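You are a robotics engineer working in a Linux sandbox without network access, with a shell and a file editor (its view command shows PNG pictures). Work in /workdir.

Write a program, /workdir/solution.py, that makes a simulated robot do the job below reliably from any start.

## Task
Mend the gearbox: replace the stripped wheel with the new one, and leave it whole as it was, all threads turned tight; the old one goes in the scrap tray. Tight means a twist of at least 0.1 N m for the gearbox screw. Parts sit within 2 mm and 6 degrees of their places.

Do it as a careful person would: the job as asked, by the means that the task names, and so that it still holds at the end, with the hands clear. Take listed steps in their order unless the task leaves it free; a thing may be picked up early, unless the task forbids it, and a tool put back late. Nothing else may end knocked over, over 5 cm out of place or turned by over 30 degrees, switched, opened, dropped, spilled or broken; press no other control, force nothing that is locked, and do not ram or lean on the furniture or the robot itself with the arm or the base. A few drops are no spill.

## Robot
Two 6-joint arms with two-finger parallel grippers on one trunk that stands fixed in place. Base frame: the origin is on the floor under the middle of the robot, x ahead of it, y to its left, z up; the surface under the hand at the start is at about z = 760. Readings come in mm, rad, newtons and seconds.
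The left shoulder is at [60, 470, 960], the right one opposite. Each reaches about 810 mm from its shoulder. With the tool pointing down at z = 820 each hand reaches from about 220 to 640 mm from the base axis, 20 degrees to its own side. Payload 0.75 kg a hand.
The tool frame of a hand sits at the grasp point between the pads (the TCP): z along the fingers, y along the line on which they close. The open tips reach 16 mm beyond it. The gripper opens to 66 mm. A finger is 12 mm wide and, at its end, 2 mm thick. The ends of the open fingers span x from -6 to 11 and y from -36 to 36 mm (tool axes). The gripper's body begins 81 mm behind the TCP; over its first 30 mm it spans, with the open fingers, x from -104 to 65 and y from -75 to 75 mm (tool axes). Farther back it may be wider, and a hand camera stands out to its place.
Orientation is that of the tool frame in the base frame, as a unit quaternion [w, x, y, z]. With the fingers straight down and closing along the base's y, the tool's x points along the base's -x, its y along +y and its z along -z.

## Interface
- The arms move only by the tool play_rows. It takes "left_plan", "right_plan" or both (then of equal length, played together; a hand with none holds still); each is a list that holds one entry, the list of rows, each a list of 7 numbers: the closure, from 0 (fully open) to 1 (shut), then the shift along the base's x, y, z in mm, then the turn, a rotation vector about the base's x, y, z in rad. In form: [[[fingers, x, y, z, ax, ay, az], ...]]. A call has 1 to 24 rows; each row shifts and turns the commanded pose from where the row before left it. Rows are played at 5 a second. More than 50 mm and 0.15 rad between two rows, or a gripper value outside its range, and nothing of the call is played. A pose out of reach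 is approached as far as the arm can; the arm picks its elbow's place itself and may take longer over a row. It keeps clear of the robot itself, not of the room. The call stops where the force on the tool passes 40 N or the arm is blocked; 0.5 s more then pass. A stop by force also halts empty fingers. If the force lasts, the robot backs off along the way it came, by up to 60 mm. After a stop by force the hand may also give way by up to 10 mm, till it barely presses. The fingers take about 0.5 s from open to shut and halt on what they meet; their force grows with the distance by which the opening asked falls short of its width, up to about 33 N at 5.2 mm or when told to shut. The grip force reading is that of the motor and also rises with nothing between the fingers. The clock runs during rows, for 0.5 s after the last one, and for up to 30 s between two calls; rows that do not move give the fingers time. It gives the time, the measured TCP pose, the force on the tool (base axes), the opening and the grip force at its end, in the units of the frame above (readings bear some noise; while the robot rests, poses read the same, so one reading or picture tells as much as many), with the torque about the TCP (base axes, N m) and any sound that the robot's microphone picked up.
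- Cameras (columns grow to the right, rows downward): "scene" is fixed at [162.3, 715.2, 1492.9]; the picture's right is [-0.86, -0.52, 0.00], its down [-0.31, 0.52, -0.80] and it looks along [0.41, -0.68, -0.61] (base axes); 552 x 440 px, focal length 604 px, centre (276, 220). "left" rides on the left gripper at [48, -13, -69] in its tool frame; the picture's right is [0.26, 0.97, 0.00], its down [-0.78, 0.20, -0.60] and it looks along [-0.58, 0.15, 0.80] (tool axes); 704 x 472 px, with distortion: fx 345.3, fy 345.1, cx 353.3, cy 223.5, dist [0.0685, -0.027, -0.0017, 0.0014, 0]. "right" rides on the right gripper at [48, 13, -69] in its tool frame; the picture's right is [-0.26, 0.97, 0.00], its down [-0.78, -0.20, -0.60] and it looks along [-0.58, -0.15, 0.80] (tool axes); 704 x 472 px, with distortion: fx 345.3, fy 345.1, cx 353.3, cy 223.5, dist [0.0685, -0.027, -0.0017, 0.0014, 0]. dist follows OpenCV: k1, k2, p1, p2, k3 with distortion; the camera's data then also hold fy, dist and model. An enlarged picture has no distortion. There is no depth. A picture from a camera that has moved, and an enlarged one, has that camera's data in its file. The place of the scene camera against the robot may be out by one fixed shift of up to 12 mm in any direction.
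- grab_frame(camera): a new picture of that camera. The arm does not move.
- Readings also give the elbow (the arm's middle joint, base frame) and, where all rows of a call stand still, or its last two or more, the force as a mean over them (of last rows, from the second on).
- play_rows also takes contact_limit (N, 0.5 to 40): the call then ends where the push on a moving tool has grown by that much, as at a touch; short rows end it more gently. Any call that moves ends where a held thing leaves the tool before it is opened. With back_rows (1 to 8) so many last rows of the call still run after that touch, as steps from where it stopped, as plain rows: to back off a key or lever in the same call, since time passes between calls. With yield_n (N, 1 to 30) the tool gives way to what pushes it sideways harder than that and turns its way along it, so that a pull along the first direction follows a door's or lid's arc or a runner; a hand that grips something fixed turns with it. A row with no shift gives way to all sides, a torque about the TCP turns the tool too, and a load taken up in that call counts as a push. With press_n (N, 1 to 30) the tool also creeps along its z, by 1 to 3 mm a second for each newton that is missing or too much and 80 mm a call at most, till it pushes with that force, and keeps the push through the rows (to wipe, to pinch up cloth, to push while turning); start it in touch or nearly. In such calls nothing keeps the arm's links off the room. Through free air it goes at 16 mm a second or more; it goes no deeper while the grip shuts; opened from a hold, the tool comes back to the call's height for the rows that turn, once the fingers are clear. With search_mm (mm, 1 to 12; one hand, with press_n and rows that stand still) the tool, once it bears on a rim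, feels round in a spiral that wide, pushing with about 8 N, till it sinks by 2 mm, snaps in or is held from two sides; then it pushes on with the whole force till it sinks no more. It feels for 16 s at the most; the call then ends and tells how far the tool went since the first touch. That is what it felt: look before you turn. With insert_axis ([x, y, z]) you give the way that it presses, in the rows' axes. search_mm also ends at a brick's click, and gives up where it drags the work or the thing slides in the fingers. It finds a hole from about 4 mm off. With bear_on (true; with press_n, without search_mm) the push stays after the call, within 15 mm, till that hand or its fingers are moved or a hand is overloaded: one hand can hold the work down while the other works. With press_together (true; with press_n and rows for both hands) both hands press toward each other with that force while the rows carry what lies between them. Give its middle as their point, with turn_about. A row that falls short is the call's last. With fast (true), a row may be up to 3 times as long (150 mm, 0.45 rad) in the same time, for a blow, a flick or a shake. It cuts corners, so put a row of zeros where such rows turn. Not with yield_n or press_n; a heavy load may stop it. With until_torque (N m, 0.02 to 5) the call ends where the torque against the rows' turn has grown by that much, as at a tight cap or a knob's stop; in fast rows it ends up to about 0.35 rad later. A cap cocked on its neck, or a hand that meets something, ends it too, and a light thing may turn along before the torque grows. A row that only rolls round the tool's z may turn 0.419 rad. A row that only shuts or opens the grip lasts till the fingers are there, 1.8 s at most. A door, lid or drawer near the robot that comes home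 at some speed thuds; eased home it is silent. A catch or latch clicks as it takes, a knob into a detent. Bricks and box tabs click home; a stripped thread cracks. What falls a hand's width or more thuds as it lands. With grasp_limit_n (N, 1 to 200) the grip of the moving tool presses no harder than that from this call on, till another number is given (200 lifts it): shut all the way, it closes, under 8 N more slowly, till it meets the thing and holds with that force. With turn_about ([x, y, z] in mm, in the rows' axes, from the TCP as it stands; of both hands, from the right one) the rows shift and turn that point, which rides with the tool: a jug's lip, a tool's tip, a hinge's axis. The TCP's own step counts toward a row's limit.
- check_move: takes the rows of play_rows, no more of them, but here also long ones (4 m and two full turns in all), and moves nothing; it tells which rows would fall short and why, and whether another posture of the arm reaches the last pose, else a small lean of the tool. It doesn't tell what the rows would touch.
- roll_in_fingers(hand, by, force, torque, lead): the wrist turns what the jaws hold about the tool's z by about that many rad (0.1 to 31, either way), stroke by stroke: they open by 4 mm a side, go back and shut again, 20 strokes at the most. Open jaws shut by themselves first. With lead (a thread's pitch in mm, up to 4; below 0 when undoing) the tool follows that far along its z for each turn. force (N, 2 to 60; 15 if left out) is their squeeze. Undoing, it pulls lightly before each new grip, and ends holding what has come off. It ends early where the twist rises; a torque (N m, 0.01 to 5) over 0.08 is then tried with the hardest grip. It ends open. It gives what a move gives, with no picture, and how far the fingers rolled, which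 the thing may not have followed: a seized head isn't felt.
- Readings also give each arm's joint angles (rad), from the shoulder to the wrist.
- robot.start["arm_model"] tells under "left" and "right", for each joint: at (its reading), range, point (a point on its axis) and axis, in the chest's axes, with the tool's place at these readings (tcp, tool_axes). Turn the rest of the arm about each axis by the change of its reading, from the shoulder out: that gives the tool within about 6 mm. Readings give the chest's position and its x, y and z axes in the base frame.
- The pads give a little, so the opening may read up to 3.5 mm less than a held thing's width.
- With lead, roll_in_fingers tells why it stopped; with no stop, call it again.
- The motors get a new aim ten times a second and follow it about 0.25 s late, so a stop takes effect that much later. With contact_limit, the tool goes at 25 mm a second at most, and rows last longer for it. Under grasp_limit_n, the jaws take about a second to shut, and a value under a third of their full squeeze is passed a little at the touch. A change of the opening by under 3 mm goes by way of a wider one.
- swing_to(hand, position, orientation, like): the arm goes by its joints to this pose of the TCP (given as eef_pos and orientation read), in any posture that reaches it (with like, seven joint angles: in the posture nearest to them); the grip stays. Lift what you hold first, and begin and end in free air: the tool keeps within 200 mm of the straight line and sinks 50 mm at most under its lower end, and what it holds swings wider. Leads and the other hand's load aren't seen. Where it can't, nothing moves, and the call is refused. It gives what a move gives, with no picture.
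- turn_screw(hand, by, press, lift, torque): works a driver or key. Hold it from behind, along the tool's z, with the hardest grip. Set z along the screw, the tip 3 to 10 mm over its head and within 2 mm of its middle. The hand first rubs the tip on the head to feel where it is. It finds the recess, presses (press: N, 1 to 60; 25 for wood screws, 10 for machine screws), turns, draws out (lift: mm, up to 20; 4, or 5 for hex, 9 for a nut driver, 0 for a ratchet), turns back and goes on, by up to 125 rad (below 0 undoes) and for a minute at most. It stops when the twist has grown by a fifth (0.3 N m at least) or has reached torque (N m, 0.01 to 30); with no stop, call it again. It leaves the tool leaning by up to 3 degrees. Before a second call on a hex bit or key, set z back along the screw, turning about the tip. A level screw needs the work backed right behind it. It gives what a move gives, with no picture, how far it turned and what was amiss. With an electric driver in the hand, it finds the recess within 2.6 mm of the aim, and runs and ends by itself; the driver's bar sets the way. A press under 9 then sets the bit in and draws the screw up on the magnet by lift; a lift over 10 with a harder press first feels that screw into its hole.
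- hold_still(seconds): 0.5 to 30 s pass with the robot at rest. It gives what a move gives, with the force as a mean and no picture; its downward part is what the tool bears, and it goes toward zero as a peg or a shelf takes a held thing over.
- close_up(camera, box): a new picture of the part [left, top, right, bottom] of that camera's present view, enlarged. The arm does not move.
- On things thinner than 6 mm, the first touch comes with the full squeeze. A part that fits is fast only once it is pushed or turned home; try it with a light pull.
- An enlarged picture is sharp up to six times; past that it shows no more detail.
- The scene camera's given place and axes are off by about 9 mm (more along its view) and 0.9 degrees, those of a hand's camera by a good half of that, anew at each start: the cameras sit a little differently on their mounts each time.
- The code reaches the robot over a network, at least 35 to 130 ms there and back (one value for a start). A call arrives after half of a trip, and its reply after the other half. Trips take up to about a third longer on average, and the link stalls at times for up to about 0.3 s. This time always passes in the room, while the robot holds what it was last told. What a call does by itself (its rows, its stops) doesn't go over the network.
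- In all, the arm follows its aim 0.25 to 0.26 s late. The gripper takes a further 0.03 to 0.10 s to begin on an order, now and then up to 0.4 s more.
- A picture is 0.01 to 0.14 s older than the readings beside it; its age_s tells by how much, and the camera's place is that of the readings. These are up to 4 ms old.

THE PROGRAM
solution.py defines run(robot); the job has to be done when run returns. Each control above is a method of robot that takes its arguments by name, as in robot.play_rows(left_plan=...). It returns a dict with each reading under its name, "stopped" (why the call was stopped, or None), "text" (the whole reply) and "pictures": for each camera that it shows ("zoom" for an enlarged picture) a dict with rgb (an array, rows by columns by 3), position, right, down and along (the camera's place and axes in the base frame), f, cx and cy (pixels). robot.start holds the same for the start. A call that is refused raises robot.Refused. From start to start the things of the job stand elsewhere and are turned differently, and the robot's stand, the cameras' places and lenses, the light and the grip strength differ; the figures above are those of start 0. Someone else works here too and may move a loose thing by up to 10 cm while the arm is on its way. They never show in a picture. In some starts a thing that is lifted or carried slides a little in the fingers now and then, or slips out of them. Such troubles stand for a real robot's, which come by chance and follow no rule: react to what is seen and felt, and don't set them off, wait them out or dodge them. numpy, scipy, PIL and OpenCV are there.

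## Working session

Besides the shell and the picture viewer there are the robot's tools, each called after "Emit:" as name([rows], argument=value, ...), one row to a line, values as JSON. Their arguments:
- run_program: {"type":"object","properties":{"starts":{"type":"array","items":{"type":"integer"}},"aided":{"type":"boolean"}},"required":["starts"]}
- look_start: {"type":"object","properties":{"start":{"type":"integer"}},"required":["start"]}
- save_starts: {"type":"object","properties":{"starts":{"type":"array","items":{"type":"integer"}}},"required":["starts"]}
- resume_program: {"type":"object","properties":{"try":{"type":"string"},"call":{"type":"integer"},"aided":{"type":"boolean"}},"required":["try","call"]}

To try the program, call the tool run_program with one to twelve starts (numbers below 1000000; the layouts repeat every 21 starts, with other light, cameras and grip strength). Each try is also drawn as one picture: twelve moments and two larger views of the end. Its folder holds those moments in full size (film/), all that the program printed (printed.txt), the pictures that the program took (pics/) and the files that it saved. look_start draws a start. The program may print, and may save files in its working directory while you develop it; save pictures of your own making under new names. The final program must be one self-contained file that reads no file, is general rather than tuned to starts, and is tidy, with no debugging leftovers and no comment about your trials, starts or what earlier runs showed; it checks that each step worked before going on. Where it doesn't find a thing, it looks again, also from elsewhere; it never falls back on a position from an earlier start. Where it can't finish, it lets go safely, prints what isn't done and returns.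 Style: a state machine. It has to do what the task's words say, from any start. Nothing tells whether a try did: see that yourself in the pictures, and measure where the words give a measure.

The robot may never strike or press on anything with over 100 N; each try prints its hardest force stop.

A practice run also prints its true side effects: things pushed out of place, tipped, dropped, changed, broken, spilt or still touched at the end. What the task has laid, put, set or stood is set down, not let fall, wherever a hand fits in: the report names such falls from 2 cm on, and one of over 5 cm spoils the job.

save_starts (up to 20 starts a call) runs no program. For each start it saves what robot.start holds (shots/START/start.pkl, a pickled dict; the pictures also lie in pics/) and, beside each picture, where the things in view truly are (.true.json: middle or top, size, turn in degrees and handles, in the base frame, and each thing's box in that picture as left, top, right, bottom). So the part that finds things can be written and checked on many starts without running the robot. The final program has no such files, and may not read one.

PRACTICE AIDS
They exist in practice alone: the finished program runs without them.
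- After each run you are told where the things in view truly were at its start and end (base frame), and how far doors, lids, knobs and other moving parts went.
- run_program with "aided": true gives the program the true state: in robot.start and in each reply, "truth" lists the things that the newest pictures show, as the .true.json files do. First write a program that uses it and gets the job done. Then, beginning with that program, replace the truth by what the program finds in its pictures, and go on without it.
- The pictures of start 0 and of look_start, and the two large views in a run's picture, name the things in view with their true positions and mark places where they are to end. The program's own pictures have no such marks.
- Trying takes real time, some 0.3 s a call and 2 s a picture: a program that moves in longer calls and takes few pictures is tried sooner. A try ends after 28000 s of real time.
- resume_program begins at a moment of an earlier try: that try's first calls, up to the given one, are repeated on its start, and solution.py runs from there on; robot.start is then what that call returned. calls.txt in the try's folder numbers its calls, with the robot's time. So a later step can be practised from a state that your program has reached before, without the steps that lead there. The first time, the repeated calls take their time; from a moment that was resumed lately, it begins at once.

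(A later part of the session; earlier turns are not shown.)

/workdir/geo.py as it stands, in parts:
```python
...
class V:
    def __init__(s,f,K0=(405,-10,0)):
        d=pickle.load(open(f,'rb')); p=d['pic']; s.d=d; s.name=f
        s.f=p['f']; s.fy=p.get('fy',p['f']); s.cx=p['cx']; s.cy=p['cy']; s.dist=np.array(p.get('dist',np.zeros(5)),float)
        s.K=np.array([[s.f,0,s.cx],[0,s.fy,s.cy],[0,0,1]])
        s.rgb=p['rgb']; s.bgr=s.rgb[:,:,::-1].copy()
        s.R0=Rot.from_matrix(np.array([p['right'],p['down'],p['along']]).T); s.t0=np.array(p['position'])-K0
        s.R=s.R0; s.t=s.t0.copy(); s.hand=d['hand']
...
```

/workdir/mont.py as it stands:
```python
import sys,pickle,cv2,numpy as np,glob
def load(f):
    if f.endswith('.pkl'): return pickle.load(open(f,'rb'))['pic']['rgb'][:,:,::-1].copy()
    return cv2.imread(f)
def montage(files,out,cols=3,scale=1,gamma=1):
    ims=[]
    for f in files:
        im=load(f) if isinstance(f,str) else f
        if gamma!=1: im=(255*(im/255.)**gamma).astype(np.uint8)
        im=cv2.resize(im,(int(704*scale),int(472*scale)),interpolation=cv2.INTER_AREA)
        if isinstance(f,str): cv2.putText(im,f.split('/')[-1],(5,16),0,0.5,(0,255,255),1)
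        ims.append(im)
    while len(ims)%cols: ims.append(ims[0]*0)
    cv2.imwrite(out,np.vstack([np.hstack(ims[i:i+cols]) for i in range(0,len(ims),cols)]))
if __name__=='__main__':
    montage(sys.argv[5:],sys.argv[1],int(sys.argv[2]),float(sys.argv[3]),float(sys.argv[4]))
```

View /workdir/v/a.png

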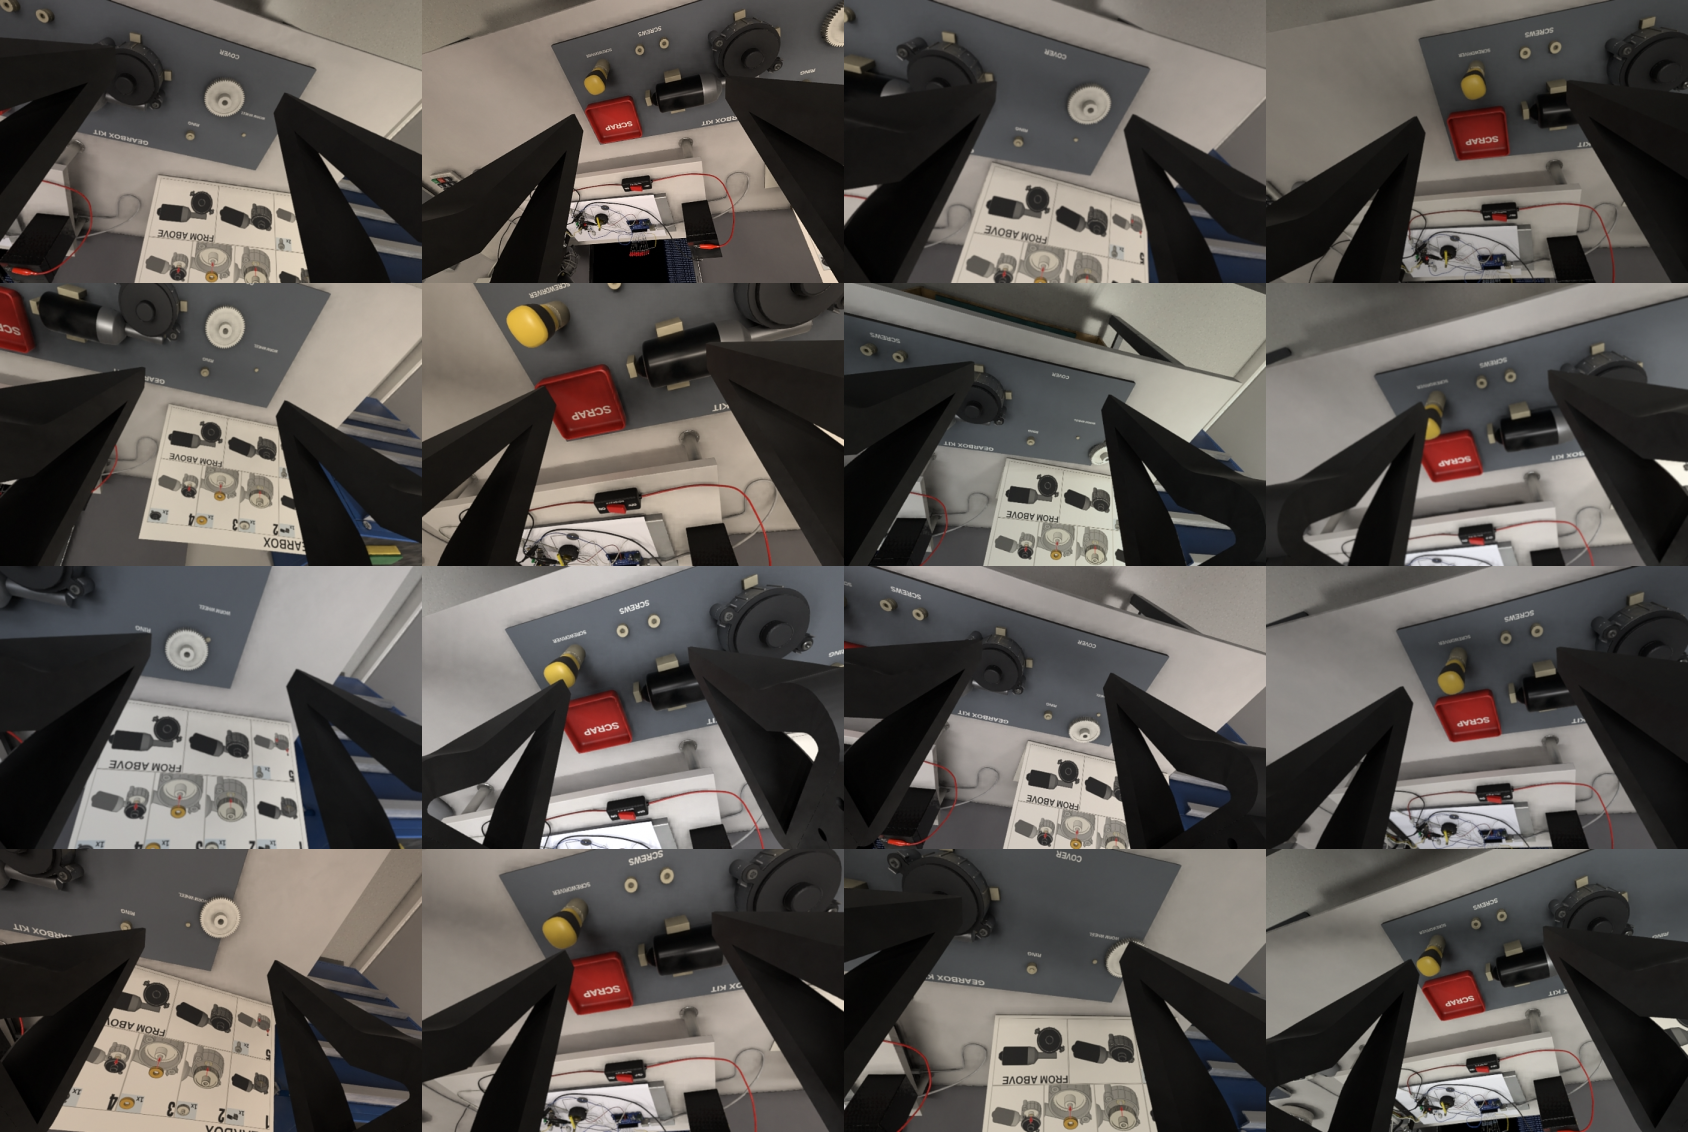

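```bash
mkdir -p /workdir/src; cd /workdir; cat > src/a_geometry.py <<'E'
import cv2
import numpy as np
from scipy.ndimage import gaussian_filter1d
from scipy.spatial.transform import Rotation

inv = np.linalg.inv
norm = np.linalg.norm
UP = np.array([0.0, 0.0, 1.0])


# ---------------------------------------------------------------- rigid frames

def frame(place=(0, 0, 0), turn=(0, 0, 0)):
    """4 x 4 frame from a place and a rotation vector."""
    result = np.eye(4)
    result[:3, :3] = cv2.Rodrigues(np.array(turn, float))[0]
    result[:3, 3] = place
    return result


def turn_of(matrix):
    return Rotation.from_matrix(matrix[:3, :3]).as_rotvec()


def twist(pose):
    return np.r_[pose[:3, 3], turn_of(pose)]


def step_between(start, end):
    """Shift and turn, in the parent's axes, that take one frame to the other."""
    return np.r_[end[:3, 3] - start[:3, 3], turn_of(end[:3, :3] @ start[:3, :3].T)]


def stepped(pose, step):
    result = frame(turn=step[3:]) @ pose
    result[:3, 3] = pose[:3, 3] + step[:3]
    return result


def raised(pose, height):
    return frame((0, 0, height)) @ pose


def carry(pose, points):
    return np.asarray(points, float) @ pose[:3, :3].T + pose[:3, 3]


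def heading(angle):
    return np.array([np.cos(angle), np.sin(angle), 0.0])


def bearing(vector):
    return np.arctan2(vector[1], vector[0])


def wrapped(angle):
    return (angle + np.pi) % (2 * np.pi) - np.pi


def slopes(function, at, step=1e-4):
    """Value and Jacobian of a function."""
    value = function(at)
    return value, np.column_stack([(function(at + step * e) - value) / step for e in np.eye(len(at))])

E
cat > src/b_vision.py <<'E'

# ---------------------------------------------------------------- shapes and pictures

class Shape:
    """Points on the edges of a thing, and the convex solids with which it hides what lies lower.

    A point's contrast is +1 where the thing is brighter than what lies outside the edge, -1 where
    it is darker, 0 where it may be either; the first holds where the edge is seen from outside.
    """

    def __init__(self):
        self.points, self.along, self.out = np.zeros((3, 0, 3))
        self.contrast = np.zeros((0, 2))
        self.solids = []

    def edge(self, points, along, out, contrast):
        points = np.asarray(points, float)
        self.points = np.vstack([self.points, points])
        self.along = np.vstack([self.along, np.broadcast_to(along, points.shape)])
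        self.out = np.vstack([self.out, np.broadcast_to(out, points.shape)])
        self.contrast = np.vstack([self.contrast, np.broadcast_to(contrast, (len(points), 2))])
        return self

    def line(self, start, end, out, contrast, count):
        start, end = np.array(start, float), np.array(end, float)
        share = (np.arange(count)[:, None] + 0.7) / (count + 0.4)
        return self.edge(start + share * (end - start), (end - start) / norm(end - start), out, contrast)

    def circle(self, centre, radius, contrast, count, arc=(0, 2 * np.pi)):
        out = np.array([heading(a) for a in arc[0] + (np.arange(count) + 0.5) / count * (arc[1] - arc[0])])
        return self.edge(centre + radius * out, np.cross(UP, out), out, contrast)

    def rectangle(self, centre, size, contrast, spacing, angle=0.0):
        for side in range(4):
            out, along = heading(angle + side * np.pi / 2), heading(angle + (side + 1) * np.pi / 2)
            middle, half = centre + out * size[side % 2] / 2, along * (size[1 - side % 2] / 2 - 0.8)
            self.line(middle - half, middle + half, out, contrast, int(2 * norm(half) / spacing) + 1)
        return self

    def solid(self, *points):
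        self.solids.append(np.vstack(points))
        return self


def drum(x, y, bottom, top, radius):
    return np.array([(x, y, z) + radius * heading(a) for z in (bottom, top) for a in np.arange(16) * np.pi / 8])


def box(xs, ys, zs):
    return np.array([(x, y, z) for x in xs for y in ys for z in zs], float)


class View:
    """A picture, the pose of its camera, and the parts of it that something hides."""

    def __init__(self, picture, pose):
        self.rgb = picture["rgb"].astype(np.float32)
        self.gray = self.rgb.mean(axis=2)
        self.focal = np.array([picture["f"], picture.get("fy", picture["f"])])
        self.centre = np.array([picture["cx"], picture["cy"]]) - 0.5
        self.distortion = picture.get("dist", np.zeros(5))
        self.size = np.array(self.gray.shape[::-1])
        self.pose = pose
        self.hidden = np.zeros(self.gray.shape, np.uint8)

    def pixels(self, local):
        x, y = (local[:, :2] / np.maximum(local[:, 2:], 1)).T
        k1, k2, p1, p2 = self.distortion[:4]
        r2 = np.minimum(x * x + y * y, 2.2)
        gain = 1 + k1 * r2 + k2 * r2 * r2
        bent = np.c_[x * gain + 2 * p1 * x * y + p2 * (r2 + 2 * x * x),
                     y * gain + 2 * p2 * x * y + p1 * (r2 + 2 * y * y)]
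        return bent * self.focal + self.centre

    def project(self, points):
        return self.pixels(carry(inv(self.pose), np.reshape(points, (-1, 3))))

    def outline(self, points):
        local = carry(inv(self.pose), points)
        pixels = np.clip(self.pixels(local[local[:, 2] > 3]), -1e4, 1e4)
        return cv2.convexHull(pixels.astype(np.int32)) if len(pixels) > 2 else None

    def hide(self, solids, pose, margin=4):
        for solid in solids:
            hull = self.outline(carry(pose, solid))
            if hull is not None:
                cv2.fillConvexPoly(self.hidden, hull, 1)
                cv2.polylines(self.hidden, [hull], True, 1, 2 * margin)

    def shows(self, points):
        local = carry(inv(self.pose), points)
        pixels = self.pixels(local)
        inside = (local[:, 2] > 10) & np.all((pixels > 4) & (pixels < self.size - 5), axis=1)
        column, row = np.clip(pixels, 0, self.size - 1).astype(int).T
        return inside & (self.hidden[row, column] == 0)

    def in_sight(self, shape, pose, others=()):
        """Which edge points of the shape neither it nor other solids hide."""
        points = carry(pose, shape.points)
        seen, pixels = self.shows(points), self.project(points)
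        for solid in [carry(pose, s) for s in shape.solids] + list(others):
            hull = self.outline(solid)
            if hull is not None and len(hull) > 2:
                corners = hull[:, 0].astype(float)
                sides = np.roll(corners, -1, axis=0) - corners
                normals = np.c_[sides[:, 1], -sides[:, 0]] / norm(sides, axis=1)[:, None]
                outside = (pixels @ normals.T - (corners * normals).sum(axis=1)).max(axis=1) > 2
                seen &= outside | (points[:, 2] > solid[:, 2].max() - 0.5)
        return seen

    def from_above(self, centre, half, grid):
        """The picture laid on a level plane (rows along y, columns along x), and where it holds."""
        steps = np.arange(-half, half + grid / 2, grid)
        x, y = np.meshgrid(steps, steps)
        points = np.c_[x.ravel(), y.ravel(), np.zeros(x.size)] + centre
        pixels = self.project(points).astype(np.float32).reshape(*x.shape, 2)
        return cv2.remap(self.rgb, pixels, None, cv2.INTER_LINEAR), self.shows(points).reshape(x.shape)

    def edge_offsets(self, shape, pose, chosen, reach):
        """For each chosen edge point: how far off the picture's edge lies, and along which normal."""
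        points = carry(pose, shape.points[chosen])
        along, out = shape.along[chosen] @ pose[:3, :3].T, shape.out[chosen] @ pose[:3, :3].T
        pixels = self.project(points)
        tangent = self.project(points + 0.05 * along) - pixels
        tangent /= norm(tangent, axis=1)[:, None] + 1e-12
        normal = np.c_[tangent[:, 1], -tangent[:, 0]]
        normal *= np.sign(((self.project(points + 0.05 * out) - pixels) * normal).sum(axis=1))[:, None]
        facing = ((self.pose[:3, 3] - points) * out).sum(axis=1) > 0
        contrast = np.where(facing, *shape.contrast[chosen].T)[:, None]
        pitch = max(0.5, reach / 20)
        steps = np.arange(-np.ceil(reach / pitch) - 4, np.ceil(reach / pitch) + 5) * pitch
        across = pixels[:, None] + steps[None, :, None] * normal[:, None]
        profile = sum(cv2.remap(self.gray, (across + side * tangent[:, None]).astype(np.float32), None,
                                cv2.INTER_LINEAR, borderMode=cv2.BORDER_REPLICATE) for side in (-1.2, 0, 1.2))
        fall = -gaussian_filter1d(profile, max(0.8 / pitch, 1), axis=1, order=1) / pitch
        fall = np.where(contrast == 0, np.abs(fall), fall * contrast) / (profile.mean(axis=1)[:, None] + 60)
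        before, here, after = fall[:, 2:-4], fall[:, 3:-3], fall[:, 4:-2]
        peaks = np.where((here >= before) & (here > after) & (here > 0.012), np.minimum(here, 0.1), 0)
        best = (peaks * np.exp(-(steps[3:-3] / reach) ** 2)).argmax(axis=1)
        a, b, c, strength = (v[np.arange(len(best)), best] for v in (before, here, after, peaks))
        offset = steps[3:-3][best] + 0.5 * pitch * (a - c) / np.minimum(a - 2 * b + c, -1e-9)
        return points, normal, np.where(strength > 0, offset, 1e3), np.minimum(strength / 0.04, 1)


class Fit:
    """Lays a shape on the edges in some views.

    The shape is sought about a pose; it may move by spread @ (six unit normal numbers), a shift
    and a turn in the frame of the pivot.
    """

    def __init__(self, views, shape, pose, spread, pivot=None, others=(), starts=1):
        self.views, self.shape, self.others = views, shape, others
        self.guess, self.spread = pose, np.diag(spread) if np.ndim(spread) == 1 else spread
        self.pivot = pose if pivot is None else pivot
        random = np.random.default_rng(0)
        seeds = [np.zeros(6)] + [random.normal(0, 0.9, 6) for _ in range(starts - 1)]
        tries = [self.descend(seed, (24, 16, 10, 6) if starts > 1 else (8, 5)) for seed in seeds]
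        tries.sort(key=lambda t: -t[0])
        tries = [self.descend(t[1], (5, 3, 2, 2)) for t in tries[:4]]
        self.score, self.deviation, self.information, self.count, self.share = max(tries, key=lambda t: t[0])
        self.step = self.spread @ self.deviation
        self.pose = self.moved(self.deviation)

    def moved(self, deviation):
        step = self.spread @ deviation
        return self.pivot @ frame(step[:3], step[3:]) @ inv(self.pivot) @ self.guess

    def misses(self, pose, reach):
        """Distances to the pictures' edges, their weights, and their slopes against a step."""
        rows = [np.zeros((0, 8))]
        for view in self.views:
            chosen = view.in_sight(self.shape, pose, self.others)
            if not chosen.any():
                continue
            zoom = np.sqrt(view.focal[0] / 345)
            points, normal, offset, weight = view.edge_offsets(self.shape, pose, chosen, reach * zoom)
            local = carry(inv(view.pose), points)
            pull = np.c_[normal, -(normal * local[:, :2]).sum(axis=1) / local[:, 2]] * view.focal[0] / local[:, 2:]
            pull = pull @ view.pose[:3, :3].T @ self.pivot[:3, :3] / zoom
            rows.append(np.c_[offset / zoom, weight, pull, np.cross(carry(inv(self.pivot), points), pull)])
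        rows = np.vstack(rows)
        return rows[:, 0], rows[:, 1], rows[:, 2:]

    def descend(self, deviation, reaches):
        for reach in reaches:
            offset, weight, slope = self.misses(self.moved(deviation), reach)
            change, scaled, left = np.zeros(6), slope @ self.spread, offset
            for width in (reach / 2, reach / 3, reach / 4, reach / 4):
                near = weight / (1 + (left / width) ** 2) ** 2
                gain = near / (1.5 * width) ** 2
                change = np.linalg.solve(scaled.T * gain @ scaled + np.eye(6), scaled.T * gain @ offset - deviation)
                left = offset - scaled @ change
            deviation = deviation + change
        count = int((np.abs(left) < 1).sum())
        score = near.sum() - 0.25 * len(near) - deviation @ deviation
        return score, deviation, slope.T * gain @ slope, count, count / max(len(left), 1)

E
cat > src/c_models.py <<'E'

# ---------------------------------------------------------------- the kit and the fingers
# Kit frame: origin on the board's face under the gearbox shaft, x across the board, z up.

BOARD_MIDDLE, BOARD_SIZE = np.array([39.8, -19.9, 0.0]), (259.2, 638.6)
BOARD_THICKNESS = 12.0
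TRAY = np.array([95.0, -270.0, 4.0])
SCREWDRIVER = (-30.0, -252.0)
EAR_BEARING, EAR_RADIUS = np.radians(55), 55.0
TIP_Z = 16.0


def board_shape():
    shape = Shape().rectangle(BOARD_MIDDLE, BOARD_SIZE, (1, -1), 7)
    for y in (-175, -130):
        shape.circle((-45, y, 14.7), 8, (0, 1), 20).circle((-45, y, 14.7), 2.8, (-1, -1), 8)
    shape.circle((105, 120, 11.8), 9, (0, 1), 20)
    for angle in np.radians([185, 100.1]):
        shape.rectangle(54.25 * heading(angle) + 8.6 * UP, (11.5, 15.8), (0, 1), 2.5, angle)
    for x in (15.8, 87.9):
        shape.rectangle((x, -125, 31.8), (10, 29.9), (0, 1), 3)
    shape.rectangle((52.8, -180.2, 31.8), (20.2, 10.2), (0, 1), 3)
    shape.solid([(52 + 30 * np.cos(a), y, 31 + 30 * np.sin(a)) for a in np.arange(16) * np.pi / 8 for y in (-165, -40)])
    shape.solid(drum(0, 0, 0, 42, 46), drum(0, 0, 42, 53, 40)).solid(drum(0, 0, 53, 70, 13))
    for side in (-1, 1):
        shape.solid(drum(*(side * EAR_RADIUS * heading(EAR_BEARING))[:2], 0, 47, 11))
    shape.solid(drum(*SCREWDRIVER, 0, 30, 13), drum(*SCREWDRIVER, 50, 98, 24))
    return shape.solid(box(TRAY[0] + np.array([-53, 53]), TRAY[1] + np.array([-55, 55]), (0, 26)))


def finger_shape(gap):
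    """The outlines of both fingers as the hand's camera sees them, in the tool frame."""
    shape = Shape()
    for side in (-1, 1):
        mirror, tip = np.array([1, side, 1]), np.array([0, gap / 2, TIP_Z])
        for start, end, out, count in (((9.01, 1.59, 0), (13.04, 11.93, -22), (0, 1, 1), 24),
                                       ((-0.97, 0, 0), (9.01, 0, 0), (0, -1, 0), 16),
                                       ((-0.97, 0, 0), (-15.41, 4, -40), (0, -1, 0), 24)):
            shape.line(mirror * (tip + start), mirror * (tip + end), mirror * out, (-1, -1), count)
    return shape


def finger_solids(gap):
    solids = []
    for side in (-1, 1):
        ys = side * (gap / 2 + np.array([0, 1.6, 3, 24, 52]))
        solids.append(np.vstack([box((-1, 9), ys[:2], (TIP_Z,)), box((-18, 17.5), ys[2:4], (-30,))]))
        solids.append(np.vstack([box((-18, 17.5), ys[2::2], (-25,)), box((-28, 22), ys[2::2], (-50,))]))
    return solids

E
cat > build.sh <<'E'
#!/bin/bash
cd /workdir; cat src/[a-z]_*.py > lib.py
E
chmod +x build.sh; ./build.sh
cat > viz.py <<'E'
import lib,cv2,numpy as np,pickle
from lib import *
from mont import montage
np.set_printoptions(precision=2,suppress=True,linewidth=170)
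def cam_of(p):
    T=np.eye(4); T[:3,:3]=Rotation.from_matrix(np.array([p['right'],p['down'],p['along']]).T).as_matrix(); T[:3,3]=p['position']; return T
def draw(v,items=(),text='',gamma=0.7,mask=True):
    im=(255*(v.rgb[:,:,::-1]/255.)**gamma).astype(np.uint8).copy()
    if mask:
        c,_=cv2.findContours(v.hidden.copy(),cv2.RETR_LIST,cv2.CHAIN_APPROX_SIMPLE); cv2.drawContours(im,c,-1,(255,120,0),1)
    for it in items:
        shape,pose=it[:2]; ch=v.in_sight(shape,pose,it[2] if len(it)>2 else ())
        if not ch.any(): continue
        z=np.sqrt(v.focal[0]/345)
        P,n,off,w=v.edge_offsets(shape,pose,ch,2*z)
        for p,o in zip(v.project(P),off): cv2.circle(im,tuple((p*16).astype(int)),20,(0,255,0) if abs(o)<z else (0,0,255),-1,cv2.LINE_AA,4)
    cv2.putText(im,text,(5,20),0,0.6,(0,255,255),2); return im
E
cat > t1.py <<'E'
from viz import *
import time
def tool_of(r,h):
    q=r[h+'_orientation']; return frame(r[h+'_eef_pos'],Rotation.from_quat([*q[1:],q[0]]).as_rotvec())
ims=[]
for s in range(20):
    st=pickle.load(open(f'shots/{s}/start.pkl','rb'))
    for h in('left','right'):
        p=st['pictures'][h]; M=inv(tool_of(st,h))@cam_of(p); v=View(p,M); sh=finger_shape(66); t=time.time()
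        f=Fit([v],sh,np.eye(4),[5,5,5,.012,.012,.012],pivot=M,starts=30)
        M2=inv(f.pose)@M
        print(s,h,st[h+'_finger_gap'],f.count,round(f.share,2),step_between(M,M2)*[1,1,1,1e3,1e3,1e3],round(time.time()-t,2))
        v.pose=M2; ims.append(draw(v,[(sh,np.eye(4))],str(s)))
        v.hide(finger_solids(66),np.eye(4)); c,_=cv2.findContours(v.hidden.copy(),cv2.RETR_LIST,cv2.CHAIN_APPROX_SIMPLE); cv2.drawContours(ims[-1],c,-1,(255,120,0),1)
montage(ims[:12],'v/a.png',4,0.6)
E
python3 t1.py
```

```text
0 left 66.0 105 0.82 [ 0.09 -4.07  0.51 14.9  -1.14 -0.72] 0.51
0 right 65.7 89 0.7 [  2.32  -7.15  -1.16  -7.16   3.88 -21.41] 0.51
1 left 66.1 64 0.5 [-6.32  3.34 -3.63  2.66 -1.05 -0.1 ] 0.42
1 right 65.9 127 0.99 [ 1.61 -6.02  3.14  9.68  1.82  9.22] 0.47
2 left 66.0 123 0.96 [ 3.29 -5.75 -2.6  -2.54  3.98  2.44] 0.4
2 right 66.0 108 0.84 [ 2.89 -5.36  3.4  11.58 -1.53  0.63] 0.4
3 left 65.8 126 0.98 [ 3.23 -1.78  0.02 -3.34  2.29  4.21] 0.34
3 right 66.0 107 0.84 [-8.54  1.77  6.3  -1.9  -0.41  7.58] 0.42
4 left 66.3 128 1.0 [ 1.98  0.82 -3.34 -5.12  1.57 -1.16] 0.38
4 right 66.2 128 1.0 [ 4.75  0.01  5.23 -4.43  2.89  1.5 ] 0.61
5 left 66.1 117 0.91 [ 7.18  5.55 -5.06 -4.59 -3.46 -0.91] 0.69
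5 right 66.1 115 0.9 [ 11.59  -0.62 -11.49  -0.5   11.5   10.22] 0.87
6 left 65.9 111 0.87 [ 0.17 -3.7   4.72 -5.33  0.4   3.11] 0.46
6 right 65.8 96 0.75 [ 4.64 -2.53 -8.25  3.41  6.21  3.91] 0.43
7 left 66.0 107 0.84 [ 0.7  -5.63 -1.06 -3.44 -0.65 -4.2 ] 0.36
7 right 66.2 114 0.89 [ 0.23 -2.72  8.32 -1.15  3.99  7.98] 0.38
8 left 66.0 126 0.98 [-4.58 -4.   -0.37 -6.83  2.82  6.45] 0.37
8 right 66.1 110 0.86 [  6.29   5.59 -10.97  -4.28  -0.88   9.26] 0.51
9 left 66.4 108 0.84 [-1.68 -2.75  8.08  1.96  4.37 -4.51] 0.51
9 right 66.0 101 0.79 [-0.91  1.46 -0.13  5.64  1.37 -0.94] 0.55
10 left 66.4 118 0.92 [  4.17   2.78 -10.92  -8.46   3.23 -11.81] 0.5
10 right 65.8 114 0.89 [ 0.53  0.74  7.55  9.17 -4.3  15.58] 0.5
11 left 66.2 119 0.93 [  1.75  -1.21   3.75   0.45  -4.74 -13.09] 0.59
11 right 66.1 112 0.88 [-0.48 -3.11  5.25  4.45  1.03  4.14] 0.61
12 left 66.4 127 0.99 [ 3.31 -0.44 -1.11 -1.65  5.46 -4.65] 0.74
12 right 66.1 100 0.78 [ 4.92 -0.15 -9.2   0.98  6.67  1.72] 0.63
13 left 66.1 128 1.0 [  5.37   3.58  -0.28   1.01   7.91 -12.09] 0.5
13 right 66.1 109 0.85 [ 1.77  5.96 -5.11  5.26 -4.9  -6.24] 0.48
14 left 66.1 56 0.44 [-3.72  2.27 -8.43 -7.42 -7.   13.45] 0.61
14 right 66.2 126 0.98 [-0.75 -6.11  3.94  8.51 -6.49  9.89] 0.65
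15 left 66.1 109 0.85 [ 3.7  -2.88 -5.64  1.22 -3.44  0.53] 0.49
15 right 66.0 103 0.8 [-6.5  -4.16  7.97  2.73 -1.7  -7.65] 0.56
16 left 66.1 126 0.98 [ 5.34 -0.31 -8.18 -7.49  1.12 -2.73] 0.58
16 right 65.9 111 0.87 [-3.79 -1.82 -2.16  6.37  2.86  6.22] 0.45
17 left 66.1 126 0.98 [-1.69 -2.23  1.17  2.27  3.69 -3.74] 0.62
17 right 65.9 105 0.82 [ 5.03  1.19 -0.85  0.57  0.8   1.51] 0.56
18 left 65.9 125 0.98 [ 0.94 -3.26  4.41  2.73  4.35 -8.81] 0.64
18 right 66.2 110 0.86 [ 1.78  1.71 -4.02 12.61  5.41 -8.37] 0.59
19 left 66.1 58 0.45 [-5.17  1.46 -3.66 -1.63 -5.88  2.32] 0.56
19 right 66.0 116 0.91 [ 4.39  1.37 -7.63  3.17 -5.32  1.57] 0.58
```

View /workdir/v/a.png

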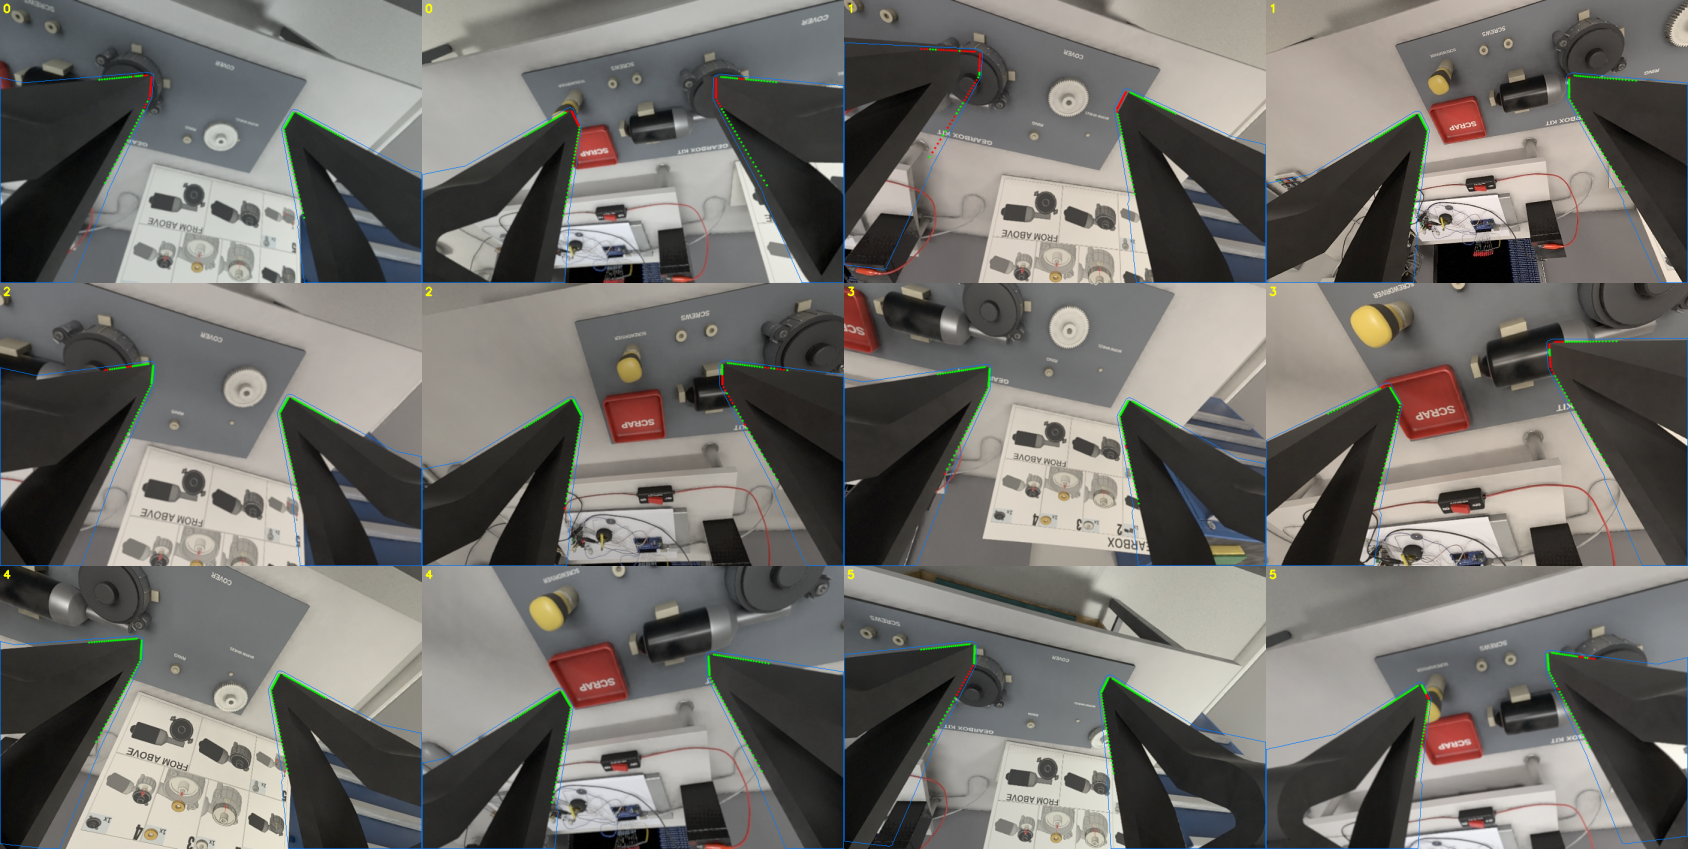

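```bash
cd /workdir; cat > src/d_arm.py <<'E'

# ---------------------------------------------------------------- one arm with its camera

class Trouble(Exception):
    """A step did not work out."""


JOINTS = [0, 1, 3, 4, 5, 6]
TOOL_DOWN = np.diag([-1.0, 1.0, -1.0, 1.0])
FULL_GAP = 66.0
DEAD_BAND = np.array([4, 11, 8, 4, 3, 5]) * 1e-3
RUN_UP = np.array([14, 30, 28, 16, 15, 22]) * 1e-3
# What is unknown about an arm: joint offsets, the camera's seat on the hand, the kit's pose.
OFFSETS, MOUNT, KIT = slice(0, 6), slice(6, 12), slice(12, 18)
DOUBT = np.array([.015, .015, .02, .03, .03, .03, 5, 5, 5, .008, .008, .008, 25, 25, 5, .005, .005, .04])
SCATTER = np.array([.3, .3, .3, .002, .002, .002])


def camera_pose(picture):
    axes = np.column_stack([picture["right"], picture["down"], picture["along"]])
    return frame(picture["position"], turn_of(axes))


class Arm:
    """Moves one hand to poses in the kit frame; pictures of the board teach it where it truly is."""

    def __init__(self, robot, name):
        self.robot, self.name = robot, name
        start, model = robot.start, robot.start["arm_model"][name]
        chest = np.array(start["chest position"], float)
        self.zero = np.array(model["at"])[JOINTS]
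        self.limits = np.array(model["range"])[JOINTS]
        self.pivots = np.array(model["point"])[JOINTS] + chest
        self.axes = np.array([axis / norm(axis) for axis in np.array(model["axis"])[JOINTS]])
        self.home = frame(np.array(model["tcp"]) + chest, turn_of(np.array(model["tool_axes"]).T))
        self.take(start)
        self.aim, self.closure = self.read, 0.0
        self.given_mount = inv(self.read) @ camera_pose(start["pictures"][name])
        self.rough_kit = np.eye(4)
        self.errors, self.covariance = np.zeros(18), np.diag(DOUBT ** 2)
        self.sightings = []
        self.load = []

    # -- kinematics

    def take(self, reply):
        w, x, y, z = reply[self.name + "_orientation"]
        self.reply = reply
        self.read = frame(reply[self.name + "_eef_pos"], Rotation.from_quat([x, y, z, w]).as_rotvec())
        self.gap = reply[self.name + "_finger_gap"]
        self.joints = self.solve(self.read, np.array(reply[self.name + "_joint angles"])[JOINTS])

    def forward(self, joints):
        """The tool's pose as it would be read, and its Jacobian."""
        link, pivots, axes = np.eye(4), [], []
        for pivot, axis, angle in zip(self.pivots, self.axes, joints - self.zero):
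            pivots.append(carry(link, pivot))
            axes.append(link[:3, :3] @ axis)
            joint = frame(turn=axis * angle)
            joint[:3, 3] = pivot - joint[:3, :3] @ pivot
            link = link @ joint
        tool = link @ self.home
        return tool, np.c_[np.cross(axes, tool[:3, 3] - np.array(pivots)), axes].T

    def solve(self, read, joints):
        scale = np.array([1, 1, 1, 200, 200, 200])
        for _ in range(40):
            tool, jacobian = self.forward(joints)
            miss, jacobian = step_between(tool, read) * scale, jacobian * scale[:, None]
            if np.abs(miss).max() < 0.002:
                break
            change = np.linalg.solve(jacobian.T @ jacobian + 4 * np.eye(6), jacobian.T @ miss)
            joints = joints + change * min(1, 0.3 / np.abs(change).max())
            joints[2] = max(joints[2], 0.1)
        return joints

    def base(self, errors):
        """The base frame as seen from the kit."""
        return inv(self.rough_kit @ frame(errors[KIT][:3], errors[KIT][3:]))

    def mount(self, errors):
        return self.given_mount @ frame(errors[MOUNT][:3], errors[MOUNT][3:])

    def true_tool(self, joints, errors):
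        return self.base(errors) @ self.forward(joints + errors[OFFSETS])[0]

    def true_camera(self, joints, errors):
        return self.true_tool(joints, errors) @ self.mount(errors)

    @property
    def tool(self):
        return self.true_tool(self.joints, self.errors)

    @property
    def shoulder(self):
        return carry(self.base(self.errors), self.pivots[1])

    def joints_for(self, tool):
        """Joint readings that put the tool at a pose in the kit frame."""
        goal = inv(self.base(self.errors)) @ tool
        outward = bearing(goal[:3, 3] - self.pivots[1])
        swing = wrapped(outward - bearing(self.home[:3, 3] - self.pivots[1]))
        roll = wrapped(outward - bearing(-goal[:3, 0]))
        guess = np.array([self.zero[0] + swing, 0.7, 1.1, 0.0, 1.3, roll])
        return self.solve(goal, guess) - self.errors[OFFSETS]

    def reaches(self, tool, bend=0.45):
        joints = self.joints_for(tool)
        within = np.all((joints > self.limits[:, 0] + 0.06) & (joints < self.limits[:, 1] - 0.06))
        return within and joints[2] > bend

    def azimuth(self, point):
        return bearing(np.asarray(point) - self.shoulder)

    # -- motion

    def play(self, poses, gap=None, speed=1.0, **options):
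        """Command these read poses one after the other. Tells why it stopped, if it did."""
        if gap is not None:
            self.closure = float(np.clip(1 - gap / FULL_GAP, 0, 1))
        rows, last = [], self.aim
        for pose in poses:
            step = step_between(last, pose)
            roll = step[3:] @ pose[:3, 2]
            pure_roll = norm(step[:3]) < 0.01 and norm(step[3:]) - abs(roll) < 1e-5
            count = int(max(norm(step[:3]) / 40, norm(step[3:]) / (0.3 if pure_roll else 0.14)) / speed) + 1
            rows += [[self.closure, *(step / count).tolist()]] * count
            last = pose
        for first in range(0, len(rows), 24):
            self.take(self.robot.play_rows(**{self.name + "_plan": [rows[first:first + 24]]}, **options))
            if self.reply["stopped"]:
                self.aim = self.read
                return self.reply["stopped"]
        self.aim = last
        return None

    def drive(self, joint_path, **options):
        return self.play([self.forward(joints)[0] for joints in joint_path], **options)

    def set_gap(self, gap, **options):
        self.play([self.aim], gap=gap, **options)

    def swing(self, goal, gap=None, speed=1.0):
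        """Go to these joints, all turning evenly."""
        begin = self.solve(self.aim, self.joints)
        steps = [step_between(self.forward(begin + (goal - begin) * share)[0],
                              self.forward(begin + (goal - begin) * (share + 0.1))[0]) for share in np.arange(10) / 10]
        count = int(10 * max(max(norm(s[:3]) / 38, norm(s[3:]) / 0.135) for s in steps) / speed) + 1
        stopped = self.drive([begin + (goal - begin) * (k + 1) / count for k in range(count)], gap=gap)
        if stopped:
            raise Trouble(f"the {self.name} arm was stopped on its way: {stopped}")

    def settle(self, tool, within=(0.8, 0.8), tries=6, gap=None):
        """Come down onto a pose with a run-up, again and again till the joints' friction lets it arrive."""
        goal = self.joints_for(tool)
        way = np.sign(self.joints_for(raised(tool, -3)) - goal)
        way[[0, 3, 5]] = 1
        lead = way * DEAD_BAND
        for attempt in range(tries):
            back = goal + lead - way * RUN_UP
            stopped = self.drive([back, back, goal + lead], gap=gap)
            miss = step_between(self.tool, tool)
            if stopped or (norm(miss[:2]) < within[0] and abs(miss[2]) < within[1]):
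                break
            lead = lead + (goal - self.joints) * (1.0 if attempt == 0 else 0.6)
        return miss

    # -- looking

    def picture(self, box_=None):
        if box_ is None:
            return self.robot.grab_frame(camera=self.name)["pictures"][self.name]
        return self.robot.close_up(camera=self.name, box=box_)["pictures"]["zoom"]

    def view_of(self, picture):
        joints = self.solve(camera_pose(picture) @ inv(self.given_mount), self.joints)
        view = View(picture, self.true_camera(joints, self.errors))
        view.joints = joints
        view.hide(finger_solids(self.gap) + self.load, self.true_tool(joints, self.errors))
        return view

    def sight_fingers(self, pictures):
        """Find the camera's seat from the open fingers, which stay dark while all else passes by."""
        brightest = dict(pictures[0], rgb=np.max([picture["rgb"] for picture in pictures], axis=0))
        view = View(brightest, self.given_mount)
        fit = Fit([view], finger_shape(FULL_GAP), np.eye(4), DOUBT[MOUNT], pivot=view.pose, starts=60)
        if fit.share < 0.85:
            return False
        self.learn(None, inv(fit.pose) @ view.pose, fit.information, SCATTER / 3)
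        return True

    def sight_board(self, view, board, others=()):
        """Match the board in a view, and learn from that where the arm is."""
        view.pose = self.true_camera(view.joints, self.errors)
        slope = slopes(lambda errors: twist(inv(view.pose) @ self.true_camera(view.joints, errors)), self.errors)[1]
        spread = np.linalg.cholesky(slope @ self.covariance @ slope.T + np.diag((2 * SCATTER) ** 2))
        doubt = norm(spread[:3]) + 300 * norm(spread[3:])
        fit = Fit([view], board, np.eye(4), spread, pivot=view.pose, others=others,
                  starts=int(np.clip(5 * doubt - 20, 1, 200)))
        view.fit = fit
        if fit.count < 30 or fit.share < 0.5 or norm(fit.deviation) > 5.5:
            return False
        view.pose = inv(fit.pose) @ view.pose
        self.learn(view.joints, view.pose, fit.information, SCATTER)
        return True

    def learn(self, joints, camera, information, scatter):
        """Add a measured camera pose (on the hand, if there are no joints) and refit the arm's errors."""
        root = inv(np.linalg.cholesky(inv(information + 1e-6 * np.eye(6)) + np.diag(scatter ** 2)))
        self.sightings.append((joints, inv(camera), root))

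        def misses(errors):
            return np.concatenate([errors / DOUBT] + [
                root @ twist(back @ (self.mount(errors) if at is None else self.true_camera(at, errors)))
                for at, back, root in self.sightings])

        for _ in range(2):
            miss, slope = slopes(misses, self.errors)
            self.covariance = inv(slope.T @ slope)
            self.errors = self.errors - self.covariance @ slope.T @ miss


def hand_pose(point, azimuth, lean=0.0, grip=(0, 0, 0)):
    """The tool pose with its point `grip` at `point`, the fingers leaning out along the azimuth."""
    return frame(point, UP * azimuth) @ frame(turn=(0, -lean, 0)) @ TOOL_DOWN @ frame(-np.array(grip, float))


def find_board(views, height):
    """The kit's rough pose in the base frame: a grey plate on the light table, a red tray in its corner."""
    grid, middle, reach = 6.0, np.array([430.0, 0.0, height]), 64
    plate, red = 0, 0
    for view in views:
        image, valid = view.from_above(middle, 720, grid)
        gray = image.mean(axis=2) / np.percentile(view.gray, 90)
        is_red = image[..., 0] > 1.8 * image[..., 1] + 10
        plate = plate + valid * np.where(gray < 0.6, 1.0, -1.0) * (gray > 0.1)
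        red = red + valid * is_red * 1.0
    y, x = np.mgrid[-reach:reach + 1, -reach:reach + 1] * grid
    best = (-np.inf, None)
    for yaw in np.arange(90) * np.pi / 45:
        local = np.stack([x, y, 0 * x], axis=2) @ frame(turn=UP * yaw)[:3, :3]
        beyond = (np.abs(local[..., :2]) - np.array(BOARD_SIZE) / 2).max(axis=2)
        tray = np.abs(local + BOARD_MIDDLE - TRAY)[..., :2].max(axis=2) < 60
        layers = ((plate, np.where(beyond < 0, 1.0, -1.0 * (beyond < 40))), (red, 4.0 * tray))
        score = sum(cv2.matchTemplate(a.astype(np.float32), b.astype(np.float32), cv2.TM_CCORR) for a, b in layers)
        _, peak, _, (column, row) = cv2.minMaxLoc(score)
        if peak > best[0]:
            centre = middle + [(column + reach) * grid - 720, (row + reach) * grid - 720, 0]
            best = (peak, frame(centre, UP * yaw) @ frame(-BOARD_MIDDLE))
    return best[1]

E
./build.sh; cat > t2.py <<'E'
from viz import *
import time,json,glob
class R: pass
ims=[]; B=board_shape()
for s in range(20):
    r=R(); r.start=st=pickle.load(open(f'shots/{s}/start.pkl','rb')); t=time.time()
    arms=[Arm(r,h) for h in('left','right')]
    vs=[a.view_of(st['pictures'][a.name]) for a in arms]
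    K=find_board(vs,772); tr=[th['centre'] for f in glob.glob(f'shots/{s}/pics/*.true.json') for th in json.load(open(f))['things'] if th['name']=='gearbox cover'][0]
    print(s,(K[:2,3]-tr[:2]),np.degrees(turn_of(K)[2]).round(),round(time.time()-t,1),end=' | ')
    for a in arms:
        a.rough_kit=K; v=a.view_of(st['pictures'][a.name]); ok=a.sight_board(v,B); f=v.fit
        print(ok,f.count,round(f.share,2),norm(f.deviation).round(1),round(f.score),end=' | '); ims.append(draw(v,[(B,np.eye(4) if ok else f.pose)],str(s)))
    print(round(time.time()-t,1))
pickle.dump(ims,open('/tmp/ims.pkl','wb')); montage(ims[:16],'v/a.png',4,0.6)
E
python3 t2.py
```

```text
0 [-7.31 14.63] -4.0 1.4 | True 244 0.98 1.4 138 | True 230 1.0 1.9 142 | 16.8
1 [-7.31 28.63] -4.0 1.2 | True 217 0.93 2.1 121 | True 202 0.98 2.6 109 | 15.3
2 [ 11.91 -12.92] 4.0 1.3 | True 169 0.95 2.1 102 | True 187 0.97 3.5 69 | 12.6
3 [-2.09 -0.92] 4.0 0.9 | True 167 0.93 2.7 105 | True 109 1.0 1.8 55 | 10.2
4 [5.2 9.9] 0.0 0.9 | True 145 0.95 2.8 56 | True 107 0.99 1.3 68 | 10.9
5 [  5.91 -28.92] 4.0 1.2 | True 206 0.9 2.3 114 | True 198 0.99 3.0 106 | 12.5
6 [  5.91 -18.92] 4.0 0.9 | True 165 0.99 1.9 108 | True 135 0.97 3.4 62 | 12.1
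7 [15.2  3.9] 0.0 0.9 | True 256 0.99 2.4 151 | True 228 1.0 1.4 138 | 12.3
8 [ 19.91 -24.92] 4.0 1.2 | True 57 0.89 2.4 30 | True 184 0.94 3.9 52 | 11.3
9 [21.2 -8.1] 0.0 1.3 | True 187 0.97 2.2 84 | True 181 0.96 2.0 73 | 14.4
10 [-4.8  1.9] 0.0 1.2 | True 242 0.96 1.2 144 | True 188 0.99 1.1 113 | 13.5
11 [27.2 -4.1] 0.0 1.0 | True 254 1.0 2.8 143 | True 166 0.96 2.8 65 | 12.8
12 [15.91 -6.92] 4.0 0.9 | True 103 0.99 1.9 64 | True 190 0.95 2.4 78 | 11.2
13 [10.69  6.63] -4.0 1.1 | True 102 0.88 1.0 63 | True 158 0.92 2.4 77 | 11.3
14 [ -0.09 -12.92] 4.0 0.9 | True 229 0.89 2.1 128 | True 195 0.92 2.1 107 | 13.9
15 [-1.31 22.63] -4.0 1.0 | True 245 0.94 2.3 108 | True 129 0.9 3.2 64 | 14.6
16 [ -2.8 -12.1] 0.0 1.0 | True 49 0.83 1.3 27 | True 156 0.96 0.7 73 | 12.6
17 [-14.09  -0.92] 4.0 1.2 | True 139 1.0 2.7 87 | True 82 1.0 1.9 42 | 13.2
18 [16.69 -7.37] -4.0 1.2 | True 63 0.93 1.7 34 | True 173 0.97 2.5 72 | 13.2
19 [-10.09   3.08] 4.0 1.3 | True 118 0.95 1.7 58 | True 207 1.0 1.0 121 | 14.1
```

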